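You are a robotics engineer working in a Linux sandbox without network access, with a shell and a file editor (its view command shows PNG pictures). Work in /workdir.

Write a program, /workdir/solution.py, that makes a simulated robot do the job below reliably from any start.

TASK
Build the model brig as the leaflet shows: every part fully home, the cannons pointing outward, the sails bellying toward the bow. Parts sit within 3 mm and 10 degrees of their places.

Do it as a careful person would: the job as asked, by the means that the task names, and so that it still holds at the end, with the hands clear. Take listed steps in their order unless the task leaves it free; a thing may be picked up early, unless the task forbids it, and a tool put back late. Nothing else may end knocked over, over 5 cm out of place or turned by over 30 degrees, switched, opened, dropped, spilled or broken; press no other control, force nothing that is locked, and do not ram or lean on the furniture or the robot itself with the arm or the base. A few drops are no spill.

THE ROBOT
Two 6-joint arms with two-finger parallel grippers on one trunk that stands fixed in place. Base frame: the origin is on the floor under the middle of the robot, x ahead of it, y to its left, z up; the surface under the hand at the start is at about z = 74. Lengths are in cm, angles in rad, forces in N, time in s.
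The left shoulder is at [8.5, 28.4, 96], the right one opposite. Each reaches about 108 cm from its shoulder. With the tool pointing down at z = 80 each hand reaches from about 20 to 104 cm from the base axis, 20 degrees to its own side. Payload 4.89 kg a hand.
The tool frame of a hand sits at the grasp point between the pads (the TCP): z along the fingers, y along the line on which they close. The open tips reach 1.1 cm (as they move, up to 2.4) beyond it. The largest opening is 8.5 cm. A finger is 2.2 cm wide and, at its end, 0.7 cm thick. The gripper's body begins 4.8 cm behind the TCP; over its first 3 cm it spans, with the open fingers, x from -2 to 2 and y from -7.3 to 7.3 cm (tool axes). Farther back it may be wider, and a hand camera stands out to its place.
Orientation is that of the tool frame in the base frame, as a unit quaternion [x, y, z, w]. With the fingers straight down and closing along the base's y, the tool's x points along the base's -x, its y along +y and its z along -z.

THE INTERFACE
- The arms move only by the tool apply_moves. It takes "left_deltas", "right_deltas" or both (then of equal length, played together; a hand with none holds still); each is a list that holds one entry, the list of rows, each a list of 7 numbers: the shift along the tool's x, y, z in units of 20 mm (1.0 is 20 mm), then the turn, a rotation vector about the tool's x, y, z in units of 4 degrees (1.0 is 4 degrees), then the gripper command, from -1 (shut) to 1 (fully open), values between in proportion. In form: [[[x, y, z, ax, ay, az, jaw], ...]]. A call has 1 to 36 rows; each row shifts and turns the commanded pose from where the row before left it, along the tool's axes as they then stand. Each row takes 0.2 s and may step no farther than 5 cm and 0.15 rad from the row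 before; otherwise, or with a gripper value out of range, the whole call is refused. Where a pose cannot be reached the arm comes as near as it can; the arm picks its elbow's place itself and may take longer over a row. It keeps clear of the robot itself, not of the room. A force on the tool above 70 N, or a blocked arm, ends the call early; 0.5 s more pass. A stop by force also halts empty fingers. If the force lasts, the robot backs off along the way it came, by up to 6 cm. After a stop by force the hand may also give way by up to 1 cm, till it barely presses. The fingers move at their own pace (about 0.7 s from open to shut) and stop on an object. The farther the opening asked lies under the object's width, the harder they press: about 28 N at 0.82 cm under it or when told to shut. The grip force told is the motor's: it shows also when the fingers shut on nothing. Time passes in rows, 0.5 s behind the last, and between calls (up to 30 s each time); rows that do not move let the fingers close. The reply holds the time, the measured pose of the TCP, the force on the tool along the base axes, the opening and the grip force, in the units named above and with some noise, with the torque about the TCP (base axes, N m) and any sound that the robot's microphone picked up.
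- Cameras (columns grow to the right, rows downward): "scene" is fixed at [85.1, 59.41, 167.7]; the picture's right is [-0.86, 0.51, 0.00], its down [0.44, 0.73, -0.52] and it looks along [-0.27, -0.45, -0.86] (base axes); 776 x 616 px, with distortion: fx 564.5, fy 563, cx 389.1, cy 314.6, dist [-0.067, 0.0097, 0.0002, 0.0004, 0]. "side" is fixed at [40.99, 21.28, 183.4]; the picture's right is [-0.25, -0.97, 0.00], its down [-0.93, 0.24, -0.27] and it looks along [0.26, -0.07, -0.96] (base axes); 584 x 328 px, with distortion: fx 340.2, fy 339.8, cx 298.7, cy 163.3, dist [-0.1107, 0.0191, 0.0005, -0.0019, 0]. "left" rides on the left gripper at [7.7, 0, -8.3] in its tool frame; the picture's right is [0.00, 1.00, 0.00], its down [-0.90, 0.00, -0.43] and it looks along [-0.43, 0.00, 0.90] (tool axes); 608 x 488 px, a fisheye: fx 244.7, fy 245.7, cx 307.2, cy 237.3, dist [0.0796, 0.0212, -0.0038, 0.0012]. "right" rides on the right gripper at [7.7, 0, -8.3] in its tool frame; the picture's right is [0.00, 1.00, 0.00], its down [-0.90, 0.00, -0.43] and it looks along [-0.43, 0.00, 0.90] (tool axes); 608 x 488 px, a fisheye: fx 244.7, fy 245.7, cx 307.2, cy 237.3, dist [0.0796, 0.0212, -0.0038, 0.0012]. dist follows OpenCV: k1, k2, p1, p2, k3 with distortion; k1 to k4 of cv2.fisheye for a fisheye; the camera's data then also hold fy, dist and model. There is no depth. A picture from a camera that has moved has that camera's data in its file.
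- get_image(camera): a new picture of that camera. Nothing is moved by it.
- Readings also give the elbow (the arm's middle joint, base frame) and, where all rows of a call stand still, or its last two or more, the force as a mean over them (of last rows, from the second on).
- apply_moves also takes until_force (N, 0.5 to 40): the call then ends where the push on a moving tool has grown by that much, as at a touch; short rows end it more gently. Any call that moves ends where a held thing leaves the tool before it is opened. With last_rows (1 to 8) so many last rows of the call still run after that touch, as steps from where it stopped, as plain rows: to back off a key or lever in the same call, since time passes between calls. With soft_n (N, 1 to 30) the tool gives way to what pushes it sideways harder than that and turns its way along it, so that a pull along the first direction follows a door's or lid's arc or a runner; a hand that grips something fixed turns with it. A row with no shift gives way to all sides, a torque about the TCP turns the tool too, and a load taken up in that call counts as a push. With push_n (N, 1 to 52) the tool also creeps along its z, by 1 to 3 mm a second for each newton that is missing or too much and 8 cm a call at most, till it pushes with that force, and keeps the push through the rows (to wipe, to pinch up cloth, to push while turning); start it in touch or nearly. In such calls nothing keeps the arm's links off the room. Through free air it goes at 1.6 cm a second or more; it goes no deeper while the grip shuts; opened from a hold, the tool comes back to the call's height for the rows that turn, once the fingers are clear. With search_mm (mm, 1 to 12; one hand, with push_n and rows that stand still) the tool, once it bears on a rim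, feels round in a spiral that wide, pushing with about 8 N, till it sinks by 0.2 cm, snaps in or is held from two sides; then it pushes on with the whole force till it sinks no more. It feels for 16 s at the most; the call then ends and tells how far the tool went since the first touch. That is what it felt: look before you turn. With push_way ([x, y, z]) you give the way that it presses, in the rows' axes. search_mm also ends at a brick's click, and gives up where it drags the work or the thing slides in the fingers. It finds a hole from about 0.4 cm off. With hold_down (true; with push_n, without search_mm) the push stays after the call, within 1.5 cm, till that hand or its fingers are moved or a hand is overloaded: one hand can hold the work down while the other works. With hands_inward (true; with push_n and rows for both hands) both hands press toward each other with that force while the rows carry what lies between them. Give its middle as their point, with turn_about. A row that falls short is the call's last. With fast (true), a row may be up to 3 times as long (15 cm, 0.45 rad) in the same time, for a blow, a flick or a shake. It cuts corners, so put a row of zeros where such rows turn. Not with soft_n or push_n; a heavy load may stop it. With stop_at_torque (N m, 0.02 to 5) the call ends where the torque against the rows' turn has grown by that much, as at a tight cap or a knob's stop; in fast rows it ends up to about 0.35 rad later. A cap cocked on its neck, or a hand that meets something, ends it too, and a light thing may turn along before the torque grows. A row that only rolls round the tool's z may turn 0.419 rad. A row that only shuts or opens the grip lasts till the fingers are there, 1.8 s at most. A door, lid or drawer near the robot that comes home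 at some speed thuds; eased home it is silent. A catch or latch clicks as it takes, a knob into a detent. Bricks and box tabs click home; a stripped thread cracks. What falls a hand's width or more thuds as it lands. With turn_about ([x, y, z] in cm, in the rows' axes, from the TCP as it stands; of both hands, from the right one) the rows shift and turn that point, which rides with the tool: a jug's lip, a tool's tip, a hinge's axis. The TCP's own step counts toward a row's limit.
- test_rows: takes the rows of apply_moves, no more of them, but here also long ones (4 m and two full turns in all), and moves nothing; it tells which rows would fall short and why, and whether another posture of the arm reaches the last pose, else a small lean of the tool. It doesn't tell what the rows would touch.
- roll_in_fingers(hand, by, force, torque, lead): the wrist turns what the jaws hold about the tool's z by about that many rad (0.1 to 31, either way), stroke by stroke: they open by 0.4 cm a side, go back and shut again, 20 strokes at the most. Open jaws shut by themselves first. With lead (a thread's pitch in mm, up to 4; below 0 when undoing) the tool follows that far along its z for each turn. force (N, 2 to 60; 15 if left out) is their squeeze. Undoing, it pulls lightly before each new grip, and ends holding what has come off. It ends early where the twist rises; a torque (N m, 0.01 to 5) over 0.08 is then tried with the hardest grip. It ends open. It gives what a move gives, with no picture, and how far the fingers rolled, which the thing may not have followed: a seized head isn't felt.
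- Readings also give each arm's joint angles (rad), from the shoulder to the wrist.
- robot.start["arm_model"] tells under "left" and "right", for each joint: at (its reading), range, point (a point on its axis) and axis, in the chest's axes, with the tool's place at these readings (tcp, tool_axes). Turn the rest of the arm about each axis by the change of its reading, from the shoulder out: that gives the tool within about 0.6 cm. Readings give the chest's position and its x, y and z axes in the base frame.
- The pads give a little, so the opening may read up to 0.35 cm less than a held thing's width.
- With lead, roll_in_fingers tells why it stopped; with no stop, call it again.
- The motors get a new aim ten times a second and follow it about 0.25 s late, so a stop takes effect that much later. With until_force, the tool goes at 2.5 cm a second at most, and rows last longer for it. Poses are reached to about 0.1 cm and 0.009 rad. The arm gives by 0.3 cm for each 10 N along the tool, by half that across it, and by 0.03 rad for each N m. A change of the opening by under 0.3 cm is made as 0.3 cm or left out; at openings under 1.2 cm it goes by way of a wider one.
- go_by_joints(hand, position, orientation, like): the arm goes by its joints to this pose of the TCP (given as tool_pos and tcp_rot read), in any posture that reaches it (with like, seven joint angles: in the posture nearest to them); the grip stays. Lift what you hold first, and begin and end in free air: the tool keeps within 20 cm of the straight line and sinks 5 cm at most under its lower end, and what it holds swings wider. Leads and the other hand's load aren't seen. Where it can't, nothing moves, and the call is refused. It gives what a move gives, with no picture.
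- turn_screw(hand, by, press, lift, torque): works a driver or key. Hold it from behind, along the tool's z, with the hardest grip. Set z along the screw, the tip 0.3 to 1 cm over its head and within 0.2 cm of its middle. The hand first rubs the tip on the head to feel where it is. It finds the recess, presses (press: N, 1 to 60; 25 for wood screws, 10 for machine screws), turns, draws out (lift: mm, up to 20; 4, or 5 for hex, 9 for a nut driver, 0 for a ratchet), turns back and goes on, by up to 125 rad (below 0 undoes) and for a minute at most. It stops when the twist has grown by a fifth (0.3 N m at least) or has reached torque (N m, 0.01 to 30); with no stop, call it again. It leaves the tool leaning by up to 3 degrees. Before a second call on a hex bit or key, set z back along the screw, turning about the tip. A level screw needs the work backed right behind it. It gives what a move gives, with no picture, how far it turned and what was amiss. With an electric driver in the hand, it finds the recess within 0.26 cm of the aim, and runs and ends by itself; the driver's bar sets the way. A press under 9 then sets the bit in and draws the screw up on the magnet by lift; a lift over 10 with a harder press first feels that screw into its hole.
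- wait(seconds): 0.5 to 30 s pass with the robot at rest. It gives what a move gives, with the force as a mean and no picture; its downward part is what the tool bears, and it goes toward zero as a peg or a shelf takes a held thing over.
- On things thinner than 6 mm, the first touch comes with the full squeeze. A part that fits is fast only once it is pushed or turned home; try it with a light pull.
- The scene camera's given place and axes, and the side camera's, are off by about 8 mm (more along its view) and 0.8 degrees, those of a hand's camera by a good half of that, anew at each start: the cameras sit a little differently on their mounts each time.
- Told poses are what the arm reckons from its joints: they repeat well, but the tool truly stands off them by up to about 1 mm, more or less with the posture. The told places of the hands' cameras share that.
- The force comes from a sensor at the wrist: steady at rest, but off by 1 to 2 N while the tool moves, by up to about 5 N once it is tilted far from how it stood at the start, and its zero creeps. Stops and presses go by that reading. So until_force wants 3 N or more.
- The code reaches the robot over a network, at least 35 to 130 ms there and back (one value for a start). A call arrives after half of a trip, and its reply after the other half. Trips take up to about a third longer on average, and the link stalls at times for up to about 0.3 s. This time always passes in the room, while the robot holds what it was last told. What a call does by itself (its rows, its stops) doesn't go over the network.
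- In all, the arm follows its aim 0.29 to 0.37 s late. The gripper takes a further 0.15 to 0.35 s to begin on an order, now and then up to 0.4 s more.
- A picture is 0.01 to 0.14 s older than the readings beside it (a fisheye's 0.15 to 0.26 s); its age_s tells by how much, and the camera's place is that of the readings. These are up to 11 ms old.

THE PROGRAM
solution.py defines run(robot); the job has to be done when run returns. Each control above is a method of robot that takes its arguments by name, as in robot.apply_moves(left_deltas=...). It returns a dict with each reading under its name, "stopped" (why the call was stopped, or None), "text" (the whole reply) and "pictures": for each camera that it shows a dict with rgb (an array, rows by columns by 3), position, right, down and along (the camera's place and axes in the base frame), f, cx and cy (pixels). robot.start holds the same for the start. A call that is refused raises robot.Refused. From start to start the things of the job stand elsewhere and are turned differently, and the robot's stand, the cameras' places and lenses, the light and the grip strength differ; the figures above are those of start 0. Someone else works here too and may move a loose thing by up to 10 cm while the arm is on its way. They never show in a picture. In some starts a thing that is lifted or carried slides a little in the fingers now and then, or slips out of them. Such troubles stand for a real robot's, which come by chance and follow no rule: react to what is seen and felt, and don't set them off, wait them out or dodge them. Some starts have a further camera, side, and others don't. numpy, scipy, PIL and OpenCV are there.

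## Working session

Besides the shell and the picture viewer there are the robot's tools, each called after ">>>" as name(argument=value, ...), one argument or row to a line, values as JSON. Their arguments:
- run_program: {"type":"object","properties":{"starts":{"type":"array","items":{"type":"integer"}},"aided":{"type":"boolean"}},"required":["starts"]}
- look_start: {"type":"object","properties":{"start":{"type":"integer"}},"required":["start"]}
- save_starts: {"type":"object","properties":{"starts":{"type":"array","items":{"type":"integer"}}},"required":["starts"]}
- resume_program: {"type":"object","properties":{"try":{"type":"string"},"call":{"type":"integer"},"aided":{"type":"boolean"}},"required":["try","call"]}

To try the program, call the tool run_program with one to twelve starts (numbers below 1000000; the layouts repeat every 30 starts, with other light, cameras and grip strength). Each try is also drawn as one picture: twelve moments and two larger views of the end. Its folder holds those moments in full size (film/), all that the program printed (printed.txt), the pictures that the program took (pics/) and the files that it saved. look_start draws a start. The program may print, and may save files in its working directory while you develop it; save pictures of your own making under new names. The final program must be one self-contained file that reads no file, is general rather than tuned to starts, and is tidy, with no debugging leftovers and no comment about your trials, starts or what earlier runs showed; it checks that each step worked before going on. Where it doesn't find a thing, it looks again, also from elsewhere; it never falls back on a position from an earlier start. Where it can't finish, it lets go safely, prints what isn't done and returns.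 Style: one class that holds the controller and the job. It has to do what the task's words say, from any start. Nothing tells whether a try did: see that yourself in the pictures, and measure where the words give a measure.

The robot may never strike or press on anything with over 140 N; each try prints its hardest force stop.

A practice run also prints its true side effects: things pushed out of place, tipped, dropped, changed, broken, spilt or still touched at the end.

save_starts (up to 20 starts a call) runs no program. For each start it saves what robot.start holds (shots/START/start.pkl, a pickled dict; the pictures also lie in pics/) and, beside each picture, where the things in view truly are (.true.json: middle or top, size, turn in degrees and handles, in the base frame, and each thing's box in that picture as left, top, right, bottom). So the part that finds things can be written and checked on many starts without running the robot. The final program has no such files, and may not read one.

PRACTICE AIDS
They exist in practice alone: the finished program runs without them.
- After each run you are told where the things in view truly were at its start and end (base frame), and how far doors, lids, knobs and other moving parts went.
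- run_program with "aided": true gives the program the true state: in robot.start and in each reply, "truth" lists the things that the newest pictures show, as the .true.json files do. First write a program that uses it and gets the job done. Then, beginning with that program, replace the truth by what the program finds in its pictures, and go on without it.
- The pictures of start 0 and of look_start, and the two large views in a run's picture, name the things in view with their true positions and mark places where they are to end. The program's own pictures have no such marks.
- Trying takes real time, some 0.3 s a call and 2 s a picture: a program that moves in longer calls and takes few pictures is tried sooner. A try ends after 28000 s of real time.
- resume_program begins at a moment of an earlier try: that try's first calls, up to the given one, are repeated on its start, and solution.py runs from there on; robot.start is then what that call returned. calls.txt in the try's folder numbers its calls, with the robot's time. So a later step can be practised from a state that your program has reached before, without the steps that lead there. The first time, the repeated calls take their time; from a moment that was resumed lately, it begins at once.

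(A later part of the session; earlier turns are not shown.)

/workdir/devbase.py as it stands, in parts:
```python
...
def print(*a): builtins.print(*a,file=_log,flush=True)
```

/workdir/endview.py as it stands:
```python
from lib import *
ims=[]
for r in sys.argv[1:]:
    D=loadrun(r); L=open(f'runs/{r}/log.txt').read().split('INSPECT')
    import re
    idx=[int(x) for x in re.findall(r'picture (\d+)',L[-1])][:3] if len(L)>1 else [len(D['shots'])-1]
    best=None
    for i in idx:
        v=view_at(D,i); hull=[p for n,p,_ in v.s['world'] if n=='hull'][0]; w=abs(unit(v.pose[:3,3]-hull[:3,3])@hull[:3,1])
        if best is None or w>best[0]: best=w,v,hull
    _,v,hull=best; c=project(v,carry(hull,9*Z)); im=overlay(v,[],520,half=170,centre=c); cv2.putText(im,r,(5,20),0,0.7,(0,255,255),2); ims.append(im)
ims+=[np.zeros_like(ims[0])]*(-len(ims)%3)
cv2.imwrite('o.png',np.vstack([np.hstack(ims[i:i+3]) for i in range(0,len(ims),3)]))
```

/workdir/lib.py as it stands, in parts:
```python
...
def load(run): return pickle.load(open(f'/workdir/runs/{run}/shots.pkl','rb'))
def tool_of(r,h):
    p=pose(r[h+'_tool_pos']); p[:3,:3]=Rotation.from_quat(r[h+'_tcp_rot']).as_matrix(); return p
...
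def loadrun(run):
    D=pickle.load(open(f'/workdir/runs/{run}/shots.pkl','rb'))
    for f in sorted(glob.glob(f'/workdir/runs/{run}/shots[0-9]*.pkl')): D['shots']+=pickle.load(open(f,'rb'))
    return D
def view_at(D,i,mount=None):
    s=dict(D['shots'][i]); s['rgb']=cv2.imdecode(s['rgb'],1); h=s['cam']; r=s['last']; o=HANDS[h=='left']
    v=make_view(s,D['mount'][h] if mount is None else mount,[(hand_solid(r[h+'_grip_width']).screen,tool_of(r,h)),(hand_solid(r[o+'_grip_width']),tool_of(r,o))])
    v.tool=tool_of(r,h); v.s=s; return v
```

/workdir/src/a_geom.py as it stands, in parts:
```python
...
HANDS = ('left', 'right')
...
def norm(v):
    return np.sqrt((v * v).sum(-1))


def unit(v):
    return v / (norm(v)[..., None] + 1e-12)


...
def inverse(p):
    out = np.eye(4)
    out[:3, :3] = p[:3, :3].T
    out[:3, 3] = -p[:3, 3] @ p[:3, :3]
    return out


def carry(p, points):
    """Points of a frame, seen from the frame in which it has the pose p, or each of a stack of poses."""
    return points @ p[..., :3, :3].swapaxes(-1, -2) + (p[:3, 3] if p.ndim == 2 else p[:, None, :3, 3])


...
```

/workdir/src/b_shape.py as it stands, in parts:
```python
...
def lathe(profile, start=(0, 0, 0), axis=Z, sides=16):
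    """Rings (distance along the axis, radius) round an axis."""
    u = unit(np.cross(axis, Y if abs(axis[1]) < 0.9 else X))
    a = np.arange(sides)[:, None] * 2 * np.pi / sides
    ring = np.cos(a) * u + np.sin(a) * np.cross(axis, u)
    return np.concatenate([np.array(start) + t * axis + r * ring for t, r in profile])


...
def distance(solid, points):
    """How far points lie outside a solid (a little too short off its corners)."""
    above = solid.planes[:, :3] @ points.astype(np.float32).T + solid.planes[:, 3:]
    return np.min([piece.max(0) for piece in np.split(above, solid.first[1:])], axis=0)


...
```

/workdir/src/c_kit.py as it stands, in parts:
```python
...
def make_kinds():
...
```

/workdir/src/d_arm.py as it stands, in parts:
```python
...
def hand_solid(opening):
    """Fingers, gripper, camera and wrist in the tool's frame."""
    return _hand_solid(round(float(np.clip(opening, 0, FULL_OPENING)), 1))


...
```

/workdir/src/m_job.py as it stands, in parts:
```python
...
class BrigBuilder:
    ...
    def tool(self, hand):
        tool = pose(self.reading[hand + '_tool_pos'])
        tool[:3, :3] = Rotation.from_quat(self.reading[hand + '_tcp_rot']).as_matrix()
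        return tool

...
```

```bash
cd /workdir; python3 sumlog.py $(ls runs | grep ^021) | cut -c1-420; python3 endview.py $(ls runs | grep ^021)
```

```text
## 021_start60
 hull 0.906 calibrated 0.914 calibrated 0.914 SWEEP EXAMINE stray (np.float64(26.62431462605794), np.float64(0.4747425561522392)) (np.float64(23.273042678833008), np.float64(0.4501541810017075)) F:cannon [69.41 51.06 74.82] up 1.00 sc 23 sh 0.45 UNSURE
t185 cannon R l c1.7 w1.6: A0.46 SET_DOWN L0.52[0.04 0.04 -0.] EXAMINE F:cannon [54.09 12.17 74.83] up 1.00 sc 25 sh 0.56 sure
t282 deck house S l c0.4 w4.2: A0.66 L0.75[-0. 0. 0.03] R75/0.79 t-0.00 p15:-0.02 H5.4 EXAMINE stray None (np.float64(15.820515632629395), np.float64(0.48362415979200996)) F:helm [48.89 1.12 74.82] up 1.00 sc 16 sh 0.48 UNSURE
t568 narrow sail S l c0.6 w1.44: A0.61 L0.23>0.30[0.03 0. 0.04] turn [-0.12 7. 0.5] S0.72 t1.82 s-0.33 p15:-0.34 H1.4
t610 narrow sail S l c0.6 w1.44: A0.63 L0.37[-0. -0. 0.] S0.69 t-0.16 p15:-0.41 H0.8
end t 717 cpu 45.0
## 021_start62
 hull 0.878 calibrated 0.901 calibrated 0.926 SWEEP EXAMINE stray (np.float64(26.57881863911946), np.float64(0.3720655082861116)) (np.float64(24.084614276885986), np.float64(0.36479572805444505)) F:cannon [48.49 18.57 74.81] up 1.00 sc 24 sh 0.36 UNSURE EXAMINE stray (np.float64(25.791807810465492), np.float64(0.3761081668535893)) (np.float64(23.14655637741089), np.float64(0.345592617369738)) F:cannon [64.76 35.72 74
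t325 mast S r c0.1 w0.8: A0.53 L0.48[0.02 -0.05 -0.] R61/0.83 t1.99 s0.01 p15:-0.01 H1.5
t568 narrow sail S l c0.6 w1.44: A0.69 L0.70[0. -0.02 0.01] S0.72 t-0.12 p15:-0.13 H1.9 EXAMINE stray (np.float64(12.088659286499023), np.float64(0.40145891071111117)) (np.float64(12.0578134059906), np.float64(0.40509774011266325)) F:pennant [54.52 -44.78 74.79] up 1.00 sc 12 sh 0.41 sure
end t 697 cpu 39.994
## 021_start64
 hull 0.871 calibrated 0.869 calibrated 0.893 SWEEP EXAMINE stray (np.float64(24.80561637878418), np.float64(0.4771940000870748)) (np.float64(22.69406509399414), np.float64(0.42952163551223826)) F:cannon [49.76 11.57 74.83] up 1.00 sc 23 sh 0.43 UNSURE
t92 cannon S l c0.6 w1.6: A0.51 L0.44[0.02 -0.01 0.] R261/0.91 t0.47 s0.05 p15:-0.02 H4.2
t135 cannon S l c0.6 w1.6: A0.49 STOP[79]stopped in row 5 (left hand): the held thing left the tool; the commanded pose i RESCAN stray (np.float64(23.072128772735596), np.float64(0.49988755208755353)) (np.float64(21.182165145874023), np.float64(0.49641774251527515)) F:cannon [56.68 15.16 74.81] up 1.00 sc 21 sh 0.50 sure FAILED cannon
t223 cannon S l c1.0 w1.6: A0.57 L0.48[0.09 0.01 0.01] R255/0.93 t0.74 s0.14 p15:0.14 p30:-0.00 H5.1
t338 mast S r c0.1 w0.8: A0.49 L0.47[0.04 -0.05 -0.] R76/0.78 t2.00 s0.01 p15:0.02 H1.3
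t533 topmast R r c1.8 w0.92: A0.63 SET_DOWN L0.31>0.38[0.09 -0.03 0.19] turn [0.04 0.18 0.04] EXAMINE F:topmast [52.23 0.29 76.52] up -0.15 sc 41 sh 0.63 UNSURE
t580 topmast R l c3.7 w1.6: A0.62 SET_DOWN L0.43[-0.09 0.01 0.] EXAMINE F:topmast [52.58 2.76 74.8] up 1.00 sc 41 sh 0.64 sure
end t 797 cpu 46.56
## 021_start65
 hull 0.872 calibrated 0.878 calibrated 0.869 SWEEP
t180 cannon R l c2.8 w4.1: A0.52 SET_DOWN L0.57[0. 0.07 -0.01] EXAMINE stray (np.float64(23.899463017781574), np.float64(0.4541883835045077)) (np.float64(21.318064212799072), np.float64(0.43276402170151856)) F:cannon [48.97 0.09 74.82] up 1.00 sc 21 sh 0.43 sure
t223 cannon S r c0.7 w1.6: GONE ['cannon [48.97 0.09 74.82] [0. -0. 44.] up 1.00 sc 21 sh 0.43 sure'] RESCAN stray (np.float64(22.918091773986816), np.float64(0.3363976425863684)) (np.float64(20.784865856170654), np.float64(0.330063790725182)) F:cannon [50.07 -6.18 74.81] up 1.00 sc 21 sh 0.33 UNSURE FAILED cannon EXAMINE stray (np.float64(25.82957077026367), np.float64(0.34444298245688737)) (np.float64(22.6344366073
t345 deck house S r c0.4 w4.2: A0.62 L0.54[-0.07 -0.01 -0.02] R57/0.82 t0.02 p15:-0.02 H4.9 EXAMINE stray (np.float64(13.492017428080239), np.float64(0.436175060519344)) (np.float64(13.768474817276001), np.float64(0.433947067107704)) F:helm [51.89 -50.94 74.92] up -0.02 sc 14 sh 0.43 UNSURE
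t383 helm R r c4.6 w2.9: A0.54 SET_DOWN L0.51[0.03 0. 0.01] EXAMINE stray (np.float64(16.617296854654946), np.float64(0.34564479601562953)) (np.float64(17.287516117095947), np.float64(0.32524878625786596)) F:helm [49.02 0.08 74.82] up 1.00 sc 17 sh 0.33 UNSURE
t702 narrow sail S l c0.6 w1.44: A0.54 L0.28>0.34[0.01 0. 0.03] turn [-0.04 3.85 0.15] S0.62 t-0.15 p15:-0.23 H1.2
end t 817 cpu 62.832
## 021_start68
 hull 0.871 calibrated 0.868 calibrated 0.868 SWEEP EXAMINE stray (np.float64(22.766665140787758), np.float64(0.558459461369257)) (np.float64(20.596019744873047), np.float64(0.4977023521838525)) F:cannon [50.76 21.52 74.85] up 1.00 sc 21 sh 0.50 UNSURE EXAMINE stray (np.float64(24.02711804707845), np.float64(0.545178439238985)) (np.float64(21.515790462493896), np.float64(0.49635378708985467)) F:cannon [51.07 31.56 74
t283 helm S l c0.4 w1.8: A0.53 STOP[159]stopped in row 4 (left hand): the held thing left the tool; the commanded pose i RESCAN stray (np.float64(14.461342096328735), np.float64(0.474497161743482)) (np.float64(15.196053981781006), np.float64(0.47540713418822045)) F:helm [52.25 -13.34 74.8] up 1.00 sc 15 sh 0.48 sure FAILED helm
t572 narrow sail S l c0.6 w1.44: A0.64 L0.43>0.46[0. -0. 0.04] turn [-0. 5.34 0.01] S0.65 t-0.19 p15:-0.22 H1.3
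end t 693 cpu 42.961
## 021_start87
 hull 0.879 calibrated 0.92 calibrated 0.929 SWEEP
t75 cannon S l c0.6 w1.6: A0.56 L0.40[0.11 0.01 0.] R247/0.89 t0.97 s0.38 L0.45[0.05 -0.02 -0.] R265/0.89 t0.87 s0.32 p15:0.26 p30:0.06 H3.4
t167 cannon S l c0.9 w1.6: A0.51 L0.55[0.15 -0.01 0.01] R277/0.92 t0.79 s0.29 p15:0.19 p30:-0.04 H3.7
t200 cannon R l c3.0 w4.1: A0.47 SET_DOWN L0.55[-0.07 0.07 -0.] EXAMINE stray (np.float64(25.041358947753903), np.float64(0.5233678320483371)) (np.float64(22.360626220703125), np.float64(0.45801385393522853)) F:cannon [57.49 8.15 74.92] up 1.00 sc 25 sh 0.52 UNSURE
t295 deck house S l c0.4 w4.2: A0.48 STOP[167]stopped in row 7 (left hand): the held thing left the tool; the commanded pose i SOUND heard thud RESCAN F:deck house [67.96 -4.66 76.74] up 0.04 sc 88 sh 0.62 UNSURE FAILED deck house EXAMINE F:deck house [67.99 -4.7 76.78] up 0.03 sc 92 sh 0.65 UNSURE
t334 deck house R r c0.6 w5.0: A0.60 SET_DOWN L0.54[-0.02 -0.03 0.] EXAMINE F:deck house [58.8 9.46 76.79] up 0.03 sc 92 sh 0.65 UNSURE
t700 pennant S l c0.3 w1.4: A0.58 STOP[377]stopped in row 15 (left hand): the held thing left the tool; the commanded pose  SOUND heard thud RESCAN F:pennant [62.58 2.96 75.45] up 0.01 sc 18 sh 0.58 UNSURE FAILED pennant EXAMINE F:pennant [62.57 2.95 75.46] up 0.02 sc 19 sh 0.63 UNSURE
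t775 pennant R l c0.4 w1.4: A0.60 STOP[414]stopped in row 3 (left hand): the force on the tool passed its limit at 70 N (th FAILED pennant EXAMINE F:pennant [62.58 2.93 75.45] up 0.02 sc 19 sh 0.60 UNSURE
t798 pennant R r c0.4 w1.4: A0.72 FAILED pennant EXAMINE F:pennant [62.62 2.98 75.48] up 0.02 sc 18 sh 0.65 UNSURE
t826 pennant R l c1.0 w1.4: A0.67 FAILED pennant PUSH_FREE pennant [62.61 2.96 75.48] [60.7 79.2 79.7] up 0.02 sc 18 sh 0.65 UNSURE PUSHED_FREE True [58.82 0.79 75.57] [60.7 79.2 79.7] EXAMINE F:pennant [59.8 1.72 75.47] up 0.02 sc 21 sh 0.60 UNSURE
t864 pennant R r c0.4 w1.4: A0.68 SET_DOWN L0.58[-0.01 -0.02 -0.] EXAMINE F:pennant [58.27 1.53 75.51] up 0.02 sc 19 sh 0.60 UNSURE
t911 pennant R l c2.7 w1.4: A0.65 SET_DOWN L0.38[-0.03 -0.01 0.] EXAMINE F:pennant [57.44 0.63 74.78] up 1.00 sc 14 sh 0.52 sure
end t 997 cpu 72.59
## 021_start88
 hull 0.888 calibrated 0.915 calibrated 0.906 SWEEP EXAMINE stray (np.float64(23.240608851114906), np.float64(0.44449720583495556)) (np.float64(21.799034595489502), np.float64(0.4447352061380808)) F:cannon [52.4 -8.7 74.59] up 0.91 sc 22 sh 0.44 UNSURE EXAMINE F:cannon [63.58 37.18 74.84] up 1.00 sc 25 sh 0.54 UNSURE
t238 boat S r c0.2 w2.2: A0.79 FAILED boat EXAMINE F:boat [65.98 -13.41 74.83] up 1.00 sc 38 sh 0.74 sure
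t263 boat R r c2.8 w5.9: A0.82 SET_DOWN L0.65[-0.03 -0.03 -0.01] EXAMINE F:boat [57.45 0.07 74.83] up 1.00 sc 39 sh 0.75 sure
t400 mast S r c0.1 w0.8: A0.59 L0.59[0.07 -0.04 -0.] R63/0.87 t1.92 s-0.13 p15:-0.13 H2.2
t582 topmast S r c0.1 w0.6: A0.59 L0.56[0.02 0. 0.] S0.64 t1.16 s-0.06 p15:-0.06 H4.0
t647 narrow sail S r c0.9 w1.44: A0.62 L0.31>0.33[-0.06 -0. -0.06] turn [-0. -6.7 0.03] S0.68 t1.53 s-0.00 p15:-0.00 H1.9
end t 838 cpu 45.185
## 021_start89
 hull 0.882 calibrated 0.915 calibrated 0.913 SWEEP EXAMINE F:cannon [38.59 15.39 74.83] up 1.00 sc 23 sh 0.53 UNSURE
t196 cannon S l c2.1 w1.6: A0.56 L0.39[-0.01 -0.04 0.] R120/0.85 t0.47 s-0.02 p15:-0.04 H3.0
t232 boat S l c0.1 w2.2: A0.77 L0.61[-0. -0.07 -0.01] R143/0.90 t0.51 s-0.01 p15:-0.01 H3.7
t292 helm S l c0.4 w1.8: A0.59 L0.51[-0.04 -0.06 0.] R104/0.81 t0.32 s0.32 p15:0.31 p30:0.29 L0.49[0.13 -0.01 0.01] R123/0.62 t0.83 s0.27 p15:0.27 p30:0.25 L0.47[-0.02 0.01 0.01] R49/0.87 t0.78 s0.26 p15:0.26 p30:0.24 H2.6
t372 mast S r c0.1 w0.8: A0.65 L0.56[-0. -0.04 -0.01] R37/0.86 t2.16 s0.16 p15:0.15 p30:0.17 H3.6
t423 mast S r c0.1 w0.8: A0.65 L0.63[0.01 -0.05 0.] R117/0.74 t0.15 p15:0.15 p30:0.15 H3.0
t495 wide sail S l c0.6 w1.64: A0.64 L0.45[0.13 -0.08 0.01] S0.49 t0.20 s0.20 p15:0.20 p30:0.14 H1.2
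t578 topmast S r c0.2 w0.6: A0.63 L0.62[0.08 -0.05 0.01] S0.69 t0.14 p15:0.12 p30:0.10 H4.8
t611 narrow sail S l c0.6 w1.44: A0.61 L0.30[0.16 0.01 0.01] S0.66 t0.17 p15:0.17 p30:0.16 H1.4
end t 762 cpu 37.014
```

View /workdir/o.png

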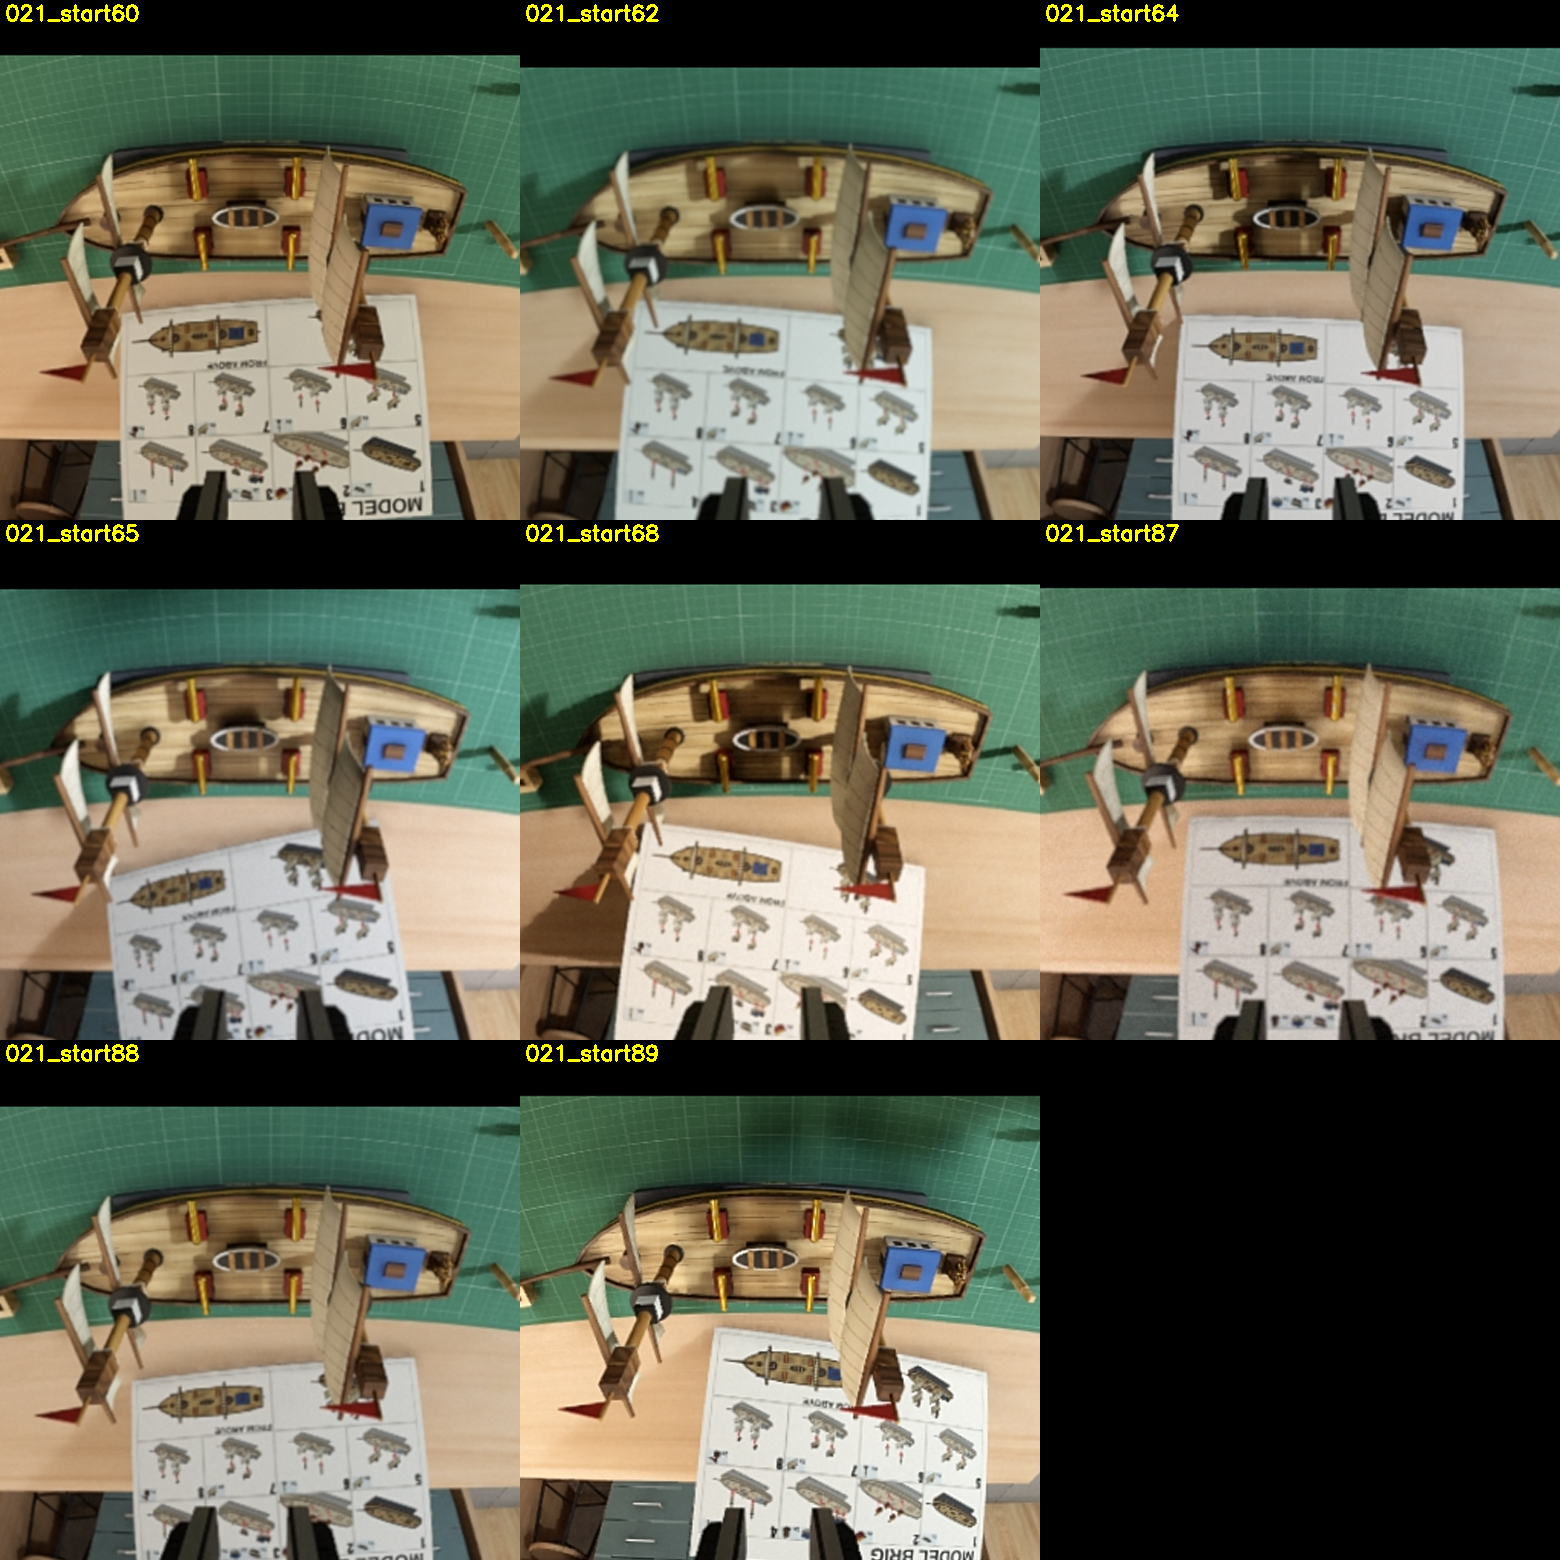

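```bash
cd /workdir && awk '/\[408\]/,/\[460\]/' runs/021_start87/log.txt | cut -c1-230 | sed 's/  */ /g'
```

```text
 [408] t=773 l 1 [ 75.14 23.16 101.55] F [-0.1, -0.3, 0.1] w 2.36 
 [409] t=775 l 5 [ 75.12 23.15 107.58] F [0.1, 0.1, -0.4] w 2.36 
 [410] picture 99 left
shows pennant 0.351 1.464
===== pennant RELAY [62.57 2.95 75.46] [60.6 78.8 80.4] left cost 0.38 w 1.4 3.0 2.3 tool [0. 2.1 0.9] [ 69.3 69.3 -69.3] cpu 49.602
 [411] t=784 l 22 [63.13 3.29 83.44] F [0.2, 0.0, 0.3] w 3.04 
 [412] picture 100 left
approach 0.596 [ 0. -0. -0.01] [ 0. -0.3 -0.3]
 [413] t=786 l 3 [63.18 3.02 80.66] F [-9.3, -0.8, 11.9] w 3.04 
 [414] t=787 l 8 {'until_force': 8} [63.2 2.95 80.39] F [-0.2, 0.0, 0.1] w 3.04 stopped in row 3 (left hand): the force on the tool passed its limit at 70 N (the readings are from after the stop); the commanded pose is now the 
 [415] t=789 l 5 [62.84 2.95 86.41] F [-0.3, 0.1, -0.4] w 3.04 
FAILED pennant
EXAMINE
 [416] t=792 l 13 [62.11 5.43 86.28] F [-0.8, -0.8, 1.5] w 3.04 
 [417] picture 101 left
 [418] t=795 l 10 [61.27 3.35 93.19] F [0.6, 0.1, -0.8] w 3.04 
 [419] picture 102 left
 [420] t=798 l 9 [62.35 1.47 93.14] F [0.5, 0.7, -0.6] w 3.04 
 [421] picture 103 left
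DISCOVER 3 views, case 8 views, missing ['pennant'] cpu 50.543
 found pennant [62.58 2.93 75.45] [60.3 78.9 80.2] up 0.02 sc 19 sh 0.60 UNSURE
===== pennant RELAY [62.58 2.93 75.45] [60.3 78.9 80.2] right cost 0.381 w 1.4 3.0 2.3 tool [0. 2.1 0.9] [ 69.3 69.3 -69.3] cpu 55.053
 [422] t=807 l 17 [ 37.97 62.01 105.81] F [0.3, -0.4, 0.0] w 3.04 
 [423] t=812 r 19 [63.16 3.25 83.62] F [-0.6, -0.3, -0.5] w 3.0 
 [424] picture 104 right
approach 0.72 [ 0.02 0.01 -0. ] [ 0.3 -0.4 -0.3]
 [425] t=813 r 3 [63.32 3.29 80.7 ] F [-6.5, -1.0, 10.9] w 3.0 
 [426] t=814 r 8 {'until_force': 8} [63.33 3.35 80.64] F [-0.6, -0.6, 4.1] w 3.0 stopped in row 3 (right hand): the force on the tool changed by as much as was asked; the commanded pose now lies on the row's line, as far along a
 [427] t=816 r 5 [62.95 3.27 86.47] F [-0.1, -0.2, -0.5] w 3.0 
FAILED pennant
EXAMINE
 [428] t=820 r 13 [62.16 5.48 86.33] F [-2.3, -0.3, -2.0] w 3.0 
 [429] picture 105 right
 [430] t=823 r 10 [61.33 3.28 93.17] F [-0.1, -1.1, -0.4] w 3.0 
 [431] picture 106 right
 [432] t=826 r 9 [62.32 1.42 93.09] F [2.1, 0.3, 0.6] w 3.0 
 [433] picture 107 right
DISCOVER 3 views, case 9 views, missing ['pennant'] cpu 56.037
 found pennant [62.62 2.98 75.48] [60.8 79.1 79.7] up 0.02 sc 18 sh 0.65 UNSURE
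===== pennant RELAY [62.62 2.98 75.48] [60.8 79.1 79.7] left cost 0.963 w 1.4 3.0 2.3 tool [0. 2.1 0.9] [ 69.3 69.3 -69.3] cpu 60.345
 [434] t=834 r 18 [ 37.98 -62.07 105.75] F [-0.1, 0.3, -0.5] w 3.0 
 [435] t=839 l 18 [63.26 3.18 83.66] F [0.0, -0.1, 0.1] w 3.04 
 [436] picture 108 left
approach 0.674 [-0.02 -0.01 -0.01] [ 0. 0.1 -0.1]
 [437] t=840 l 3 [63.32 3.19 80.65] F [-6.7, -1.1, 11.3] w 3.04 
 [438] t=842 l 8 {'until_force': 8} [63.37 3.06 80.41] F [-0.7, -0.2, 6.5] w 3.04 stopped in row 4 (left hand): the force on the tool changed by as much as was asked; the commanded pose now lies on the row's line, as far along a
 [439] t=844 l 5 [63. 3.14 86.13] F [-0.4, 1.0, -1.3] w 3.04 
FAILED pennant
PUSH_FREE pennant [62.61 2.96 75.48] [60.7 79.2 79.7] up 0.02 sc 18 sh 0.65 UNSURE
 [440] t=848 l 16 [64.98 8.07 83.24] F [0.7, -0.4, -0.5] w 0.0 
 [441] t=851 l 14 {'until_force': 6} [66.72 6.34 77.92] F [-2.0, 0.6, 2.8] w 0.0 
 [442] t=855 l 14 {'until_force': 8} [62.01 3.55 77.91] F [0.5, -0.8, 0.1] w 0.0 stopped in row 14 (left hand): the force on the tool changed by as much as was asked; the commanded pose now lies on the row's line, as far along a
 [443] t=857 l 5 [60.32 5.37 83.4 ] F [-0.2, -0.5, 0.1] w 0.0 
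PUSHED_FREE True [58.82 0.79 75.57] [60.7 79.2 79.7]
EXAMINE
 [444] t=859 l 7 [61.05 -0.49 86.47] F [0.2, -0.2, 0.2] w 0.0 
 [445] picture 109 left
 [446] t=862 l 9 [61.92 1.16 86.63] F [1.4, 0.7, -1.4] w 0.0 
 [447] picture 110 left
 [448] t=864 l 9 [61.03 2.86 86.55] F [1.3, 0.5, -1.3] w 0.0 
 [449] picture 111 left
DISCOVER 3 views, case 10 views, missing ['pennant'] cpu 61.644
 found pennant [59.8 1.72 75.47] [72.2 62.1 63.3] up 0.02 sc 21 sh 0.60 UNSURE
===== pennant RELAY [59.8 1.72 75.47] [72.2 62.1 63.3] right cost 0.403 w 1.4 3.0 2.3 tool [0. 2.1 0.9] [ 69.3 -69.3 69.3] cpu 65.811
 [450] t=873 l 17 [ 37.81 61.9 105.98] F [0.2, 0.6, 0.2] w 0.0 
 [451] t=880 r 29 [60.49 1.6 83.59] F [-0.1, -0.5, -0.1] w 3.0 
 [452] picture 112 right
approach 0.677 [ 0.01 -0.05 0.04] [-0.1 0.2 -0.3]
 [453] t=881 r 3 [60.7 1.65 80.05] F [0.3, -0.1, 0.1] w 3.0 
 [454] t=883 r 7 {'until_force': 8} [60.7 1.67 77.55] F [-0.2, -0.2, 0.1] w 3.0 
 [455] t=885 r 1 [60.7 1.67 77.55] F [-0.1, 0.0, 0.0] w 1.4 
 [456] t=887 r 5 [60.69 1.64 79.64] F [-0.2, 0.3, -0.5] w 1.4 
 [457] t=888 r 1 [60.7 1.64 79.63] F [-0.2, 0.4, -0.6] w 1.4 
SET_DOWN
 [458] t=894 r 25 [57.58 0.84 79.15] F [-0.2, 0.3, -0.3] w 1.4 
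 [459] picture 113 right
load 0.582 0.582
refit_load 0 shift [-0.01 -0.02 -0. ] turn [ 0.04 -0.2 0.18]
 [460] t=895 r 3 [57.59 0.85 78.59] F [-0.8, 0.1, -0.1] w 1.4 
```

```bash
cd /workdir && grep -A9 -m1 '===== boat' runs/021_start88/log.txt | cut -c1-230 | sed 's/  */ /g'; grep 'rims\|=====\|pushed' runs/021_start89/log.txt | cut -c1-110 | sed 's/  */ /g' | head -42
```

```text
===== boat SEAT [61.53 -8.51 74.81] [ 0. 0. 96.1] right cost 0.163 w 2.2 3.8 3.1 tool [0. 0. 3.73] [ 0. 180. 0.] cpu 20.025
 [128] t=243 r 19 [61.58 -8.53 84.55] F [0.1, -1.1, -0.2] w 3.8 
 [129] picture 40 right
approach 0.792 [-0.04 -0. 0.01] [ 0. -0. -0.2]
 [130] t=245 r 3 [61.54 -8.55 81.02] F [-0.6, -0.4, 0.1] w 3.8 
 [131] t=247 r 6 {'until_force': 8} [61.56 -8.59 78.59] F [-0.2, -0.2, 0.6] w 3.8 
 [132] t=249 r 1 [61.56 -8.59 78.59] F [-0.3, 0.0, 0.6] w 0.0 
 [133] t=250 r 1 [61.56 -8.59 78.59] F [-0.1, 0.1, 1.1] w 3.8 
 [134] t=252 r 4 [61.44 -8.57 84.58] F [-0.1, -0.6, -0.9] w 3.8 
FAILED boat
===== cannon SEAT [43.68 21.07 74.81] [ 0. 0. 97.7] left cost 0.609 w 1.6 3.2 2.5 tool [0. 0. 3.15] [12
rims 225 0.885 [ 0.04 -0.09 0. 0. -0. -0. ]
pushed 15 0.027
===== cannon SEAT [38.59 15.39 74.83] [ 0. 0. 151.] left cost 0.645 w 1.6 3.2 2.5 tool [0. 0. 3.15] [ 1
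rims 297 0.918 [0. 0. 0.01 0. 0. 0. ]
pushed 15 0.043
===== cannon SEAT [45.92 11.96 74.82] [ -0. 0. 111.6] left cost 0.651 w 1.6 3.2 2.5 tool [0. 0. 3.15] 
rims 304 0.929 [-0.02 0.01 0. 0. 0. -0. ]
pushed 15 0.024
===== cannon SEAT [50.61 0.44 74.81] [ -0. -0. -24.1] left cost 2.145 w 1.6 2.4 2.5 tool [ 0. -1.21 3.3
rims 120 0.847 [-0.06 -0. 0. 0. -0. -0. ]
pushed 15 -0.04
===== boat SEAT [46.52 1.5 74.84] [ 0. 0. 95.8] left cost 0.1 w 2.2 3.8 3.1 tool [0. 0. 3.73] [180. 
rims 143 0.902 [ 0.02 0.05 0. -0. 0. 0. ]
pushed 15 -0.009
===== deck house SEAT [41.83 -6.48 74.79] [ 0. 0. 108.8] left cost 0.359 w 4.2 5.8 5.1 tool [0. 0. 3.
rims 56 0.873 [ 0.05 -0.01 0. 0. 0. 0. ]
pushed 15 -0.029
===== helm SEAT [ 49.78 -13. 74.82] [ -0. 0. 119.4] left cost 0.373 w 1.8 3.4 2.3 tool [0. 0. 3.84]
rims 104 0.813 [-0.03 -0.03 0. -0. -0. -0. ]
pushed 15 0.309
pushed 30 0.289
rims 123 0.62 [-0.02 0.01 0. -0. -0. -0. ]
pushed 15 0.273
pushed 30 0.253
rims 49 0.866 [ 0.02 -0.01 -0. -0. 0. -0. ]
pushed 15 0.256
pushed 30 0.236
===== mast SEAT [ 65.95 -27. 74.7 ] [ 0.3 -0.2 90.7] right cost 0.069 w 0.8 2.4 1.7 tool [ 0. 0. 11.75
rims 37 0.86 [-0.04 0.11 0. 0. -0. -0. ]
pushed 15 0.15
pushed 30 0.171
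===== mast SEAT [ 65.9 -34.05 74.72] [ 0.3 -0. 90.1] right cost 0.12 w 0.8 2.4 1.7 tool [ 0. 0. 11.75]
rims 117 0.743 [-0.14 -0.01 0. -0. -0. 0.01]
pushed 15 0.152
pushed 30 0.152
===== wide sail SEAT [63.09 34.45 79.94] [ -0.3 0.1 -90.1] left cost 0.584 w 1.64 3.24 2.54 tool [-0.5 0. 
pushed 15 -0.049
===== wide sail SEAT [63.12 41.92 80.05] [ 0.1 0.6 -90. ] left cost 0.572 w 1.64 3.24 2.54 tool [-0.5 0. 
pushed 15 0.201
pushed 30 0.141
===== topmast SEAT [ 42.36 -24.27 74.76] [-0. -0.1 34.3] right cost 0.073 w 0.6 2.2 1.5 tool [0. 0. 9.09
```

```bash
cd /workdir && ls runs/021_start87 | head -20; sed -n 412,416p runs/021_start87/calls.txt | cut -c1-400; cat > t36.py <<'E'
from devlib import *
D=loadrun('021_start87'); kinds=make_kinds()
for i,z in ((100,80.66),(104,80.7),(108,80.65)):
    v=view_at(D,i); tool=v.tool.copy(); tool[2,3]=z
    print(tool[:3,:3].round(2).tolist(), v.s['last'][v.s['cam']+'_joint angles'])
    for n,p,l in v.s['world']:
        if n in kinds and not l:
            c=carry(inverse(tool)@p,kinds[n].shape.cloud); d=distance(hand_solid(3.0),c)
            if d.min()<3: print('  ',n,round(float(d.min()),2),c[d.argmin()].round(1),carry(tool,c[d.argmin()]).round(1))
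E
python3 t36.py
```

```text
calls.txt
film
film.png
log.txt
pics
printed.txt
shots.pkl
shots00.pkl
shots01.pkl
shots02.pkl
solution.py
412 784.5 s get_image
413 786.0 s apply_moves
414 787.1 s apply_moves
415 788.9 s apply_moves
416 792.4 s apply_moves
[[-0.97, -0.25, 0.03], [-0.25, 0.97, 0.0], [-0.03, -0.0, -1.0]] [0.405, 0.637, 0.0, 1.555, 2.217, 1.587, 0.658]
   wide sail 1.62 [-5.4  0.7 -9.3] [67.9  5.3 90.1]
   narrow sail 2.84 [ -7.4   0.3 -17.5] [69.7  5.4 98.3]
[[-0.97, -0.25, 0.02], [-0.25, 0.97, -0.0], [-0.02, -0.01, -1.0]] [0.49, 0.714, 0.0, 1.407, 2.14, 1.588, 0.234]
   wide sail 1.53 [-5.3  0.6 -9.3] [67.9  5.3 90.1]
   narrow sail 2.67 [ -7.3   0.2 -17.5] [69.7  5.4 98.3]
[[-0.97, -0.25, 0.01], [-0.25, 0.97, -0.0], [-0.01, -0.01, -1.0]] [0.401, 0.639, 0.0, 1.543, 2.197, 1.573, 0.649]
   wide sail 1.42 [-5.2  0.8 -9.4] [67.9  5.3 90.1]
   narrow sail 2.51 [ -7.    0.4 -17.6] [69.7  5.4 98.3]
```

```bash
cd /workdir && ls runs/021_start87/film; cat > t37.py <<'E'
from devlib import *
ims=[]
def proj(p,pts):
    R=np.c_[p['right'],p['down'],p['along']]; q=(pts-np.array(p['position']))@R
    K=np.array([[p['f'],0,p['cx']],[0,p['fy'],p['cy']],[0,0,1.]])
    if len(p['dist'])==4: return cv2.fisheye.projectPoints(q[None],np.zeros(3),np.zeros(3),K,np.array(p['dist']))[0][0]
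    return cv2.projectPoints(q,np.zeros(3),np.zeros(3),K,np.array(p['dist']))[0][:,0]
for k in (0,1,2):
    s=pickle.load(open(f'shots/{k}/start.pkl','rb')); p=s['pictures']['scene']
    for h in HANDS:
        tool=tool_of(s,h); c=proj(p,carry(tool,np.array([[0,0,-13.]])))[0]; half=norm(proj(p,carry(tool,np.array([[0,0,6.]])))[0]-c)*1.6; size=500; sc=size/2/half
        im=cv2.warpAffine(np.ascontiguousarray(p['rgb'][...,::-1]),np.array([[sc,0,size/2-sc*c[0]],[0,sc,size/2-sc*c[1]]]),(size,size),flags=cv2.INTER_CUBIC)
        for hull in hand_solid(8.5).hulls:
            uv=(proj(p,carry(tool,hull.points))-c)*sc+size/2; cv2.polylines(im,[cv2.convexHull(np.int32(uv))],True,(255,0,255),1)
        ims.append(im)
cv2.imwrite('o.png',np.vstack([np.hstack(ims[i:i+3]) for i in (0,3)]))
E
python3 t37.py
```

```text
00_0s.png
01_43s.png
02_91s.png
03_117s.png
04_165s.png
05_235s.png
06_323s.png
07_448s.png
08_624s.png
09_732s.png
10_855s.png
11_997s.png
```

View /workdir/o.png

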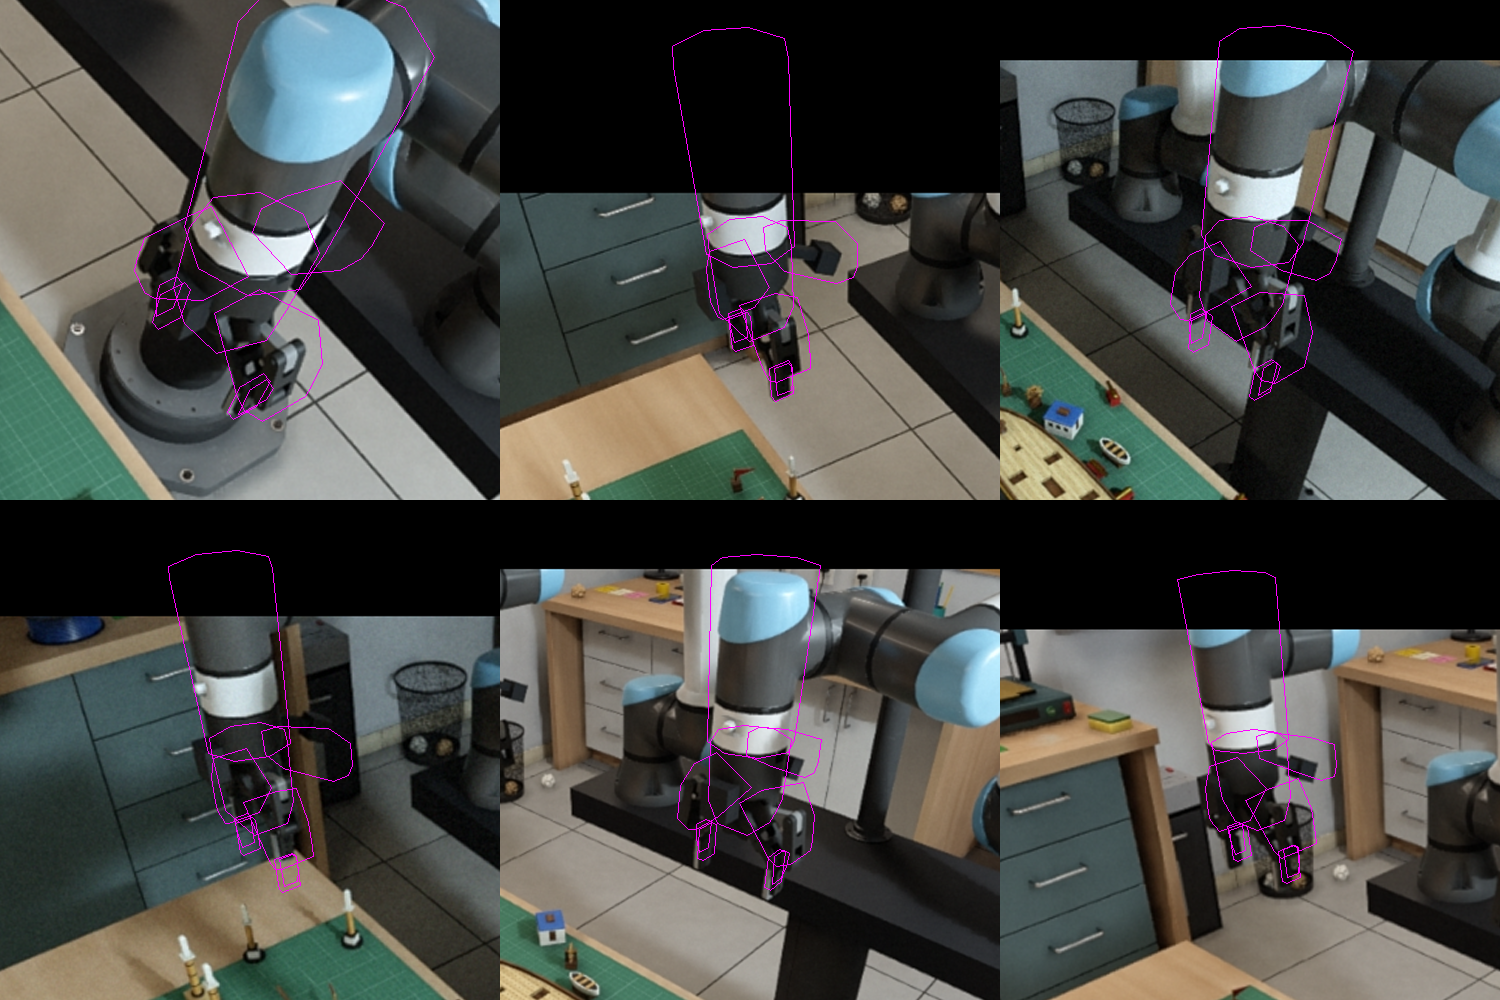

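```bash
cd /workdir && cat > t38.py <<'E'
from devlib import *
def proj(p,pts):
    R=np.c_[p['right'],p['down'],p['along']]; q=(pts-np.array(p['position']))@R
    K=np.array([[p['f'],0,p['cx']],[0,p['fy'],p['cy']],[0,0,1.]])
    if len(p['dist'])==4: return cv2.fisheye.projectPoints(q[None],np.zeros(3),np.zeros(3),K,np.array(p['dist']))[0][0]
    return cv2.projectPoints(q,np.zeros(3),np.zeros(3),K,np.array(p['dist']))[0][:,0]
C=[]
for k in range(40):
    try: s=pickle.load(open(f'shots/{k}/start.pkl','rb'))
    except Exception: continue
    for cam,p in s['pictures'].items():
        for h in HANDS:
            if h==cam: continue
            tool=tool_of(s,h); pt=carry(tool,np.array([[-4,0,-9.]])); e=carry(inverse(tool),np.array(p['position']))-(-4,0,-9)
            if unit(pt[0]-p['position'])@np.array(p['along'])<0.3: continue
            c=proj(p,pt)[0]; H,W=p['rgb'].shape[:2]
            if 15<c[0]<W-15 and 15<c[1]<H-15: C.append((k,cam,h,p,tool,unit(e),norm(e)))
print(len(C))
A=sorted(C,key=lambda c:abs(c[5][0])+0.5*abs(c[5][2]))[:6]+sorted(C,key=lambda c:c[5][0])[:6]
ims=[]
BOX=eval(sys.argv[1])
for k,cam,h,p,tool,e,d in A:
    c=proj(p,carry(tool,np.array([[-2,0,-9.]])))[0]; half=11*p['f']/d; size=400; sc=size/2/half
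    im=cv2.warpAffine(np.ascontiguousarray(p['rgb'][...,::-1]),np.array([[sc,0,size/2-sc*c[0]],[0,sc,size/2-sc*c[1]]]),(size,size),flags=cv2.INTER_CUBIC)
    im=np.uint8(np.clip((im/160)**0.55,0,1)*255)
    for pts,col in [(hand_solid(8.5).hulls[i].points,(255,0,255)) for i in (0,1)]+[(lathe([(-14.2,3.75),(-14.2,3.75)]),(255,0,255)),(BOX,(0,255,0))]:
        uv=(proj(p,carry(tool,pts))-c)*sc+size/2; cv2.polylines(im,[cv2.convexHull(np.int32(uv))],True,col,1)
    cv2.putText(im,f'{k} {cam} {h} {e.round(2)}',(3,14),0,0.45,(0,255,255),1); ims.append(im)
cv2.imwrite('o.png',np.vstack([np.hstack(ims[i:i+4]) for i in (0,4,8)]))
E
python3 t38.py "box(4,4.2,-11.5,-7.5,-4)"
```

```text
154
```

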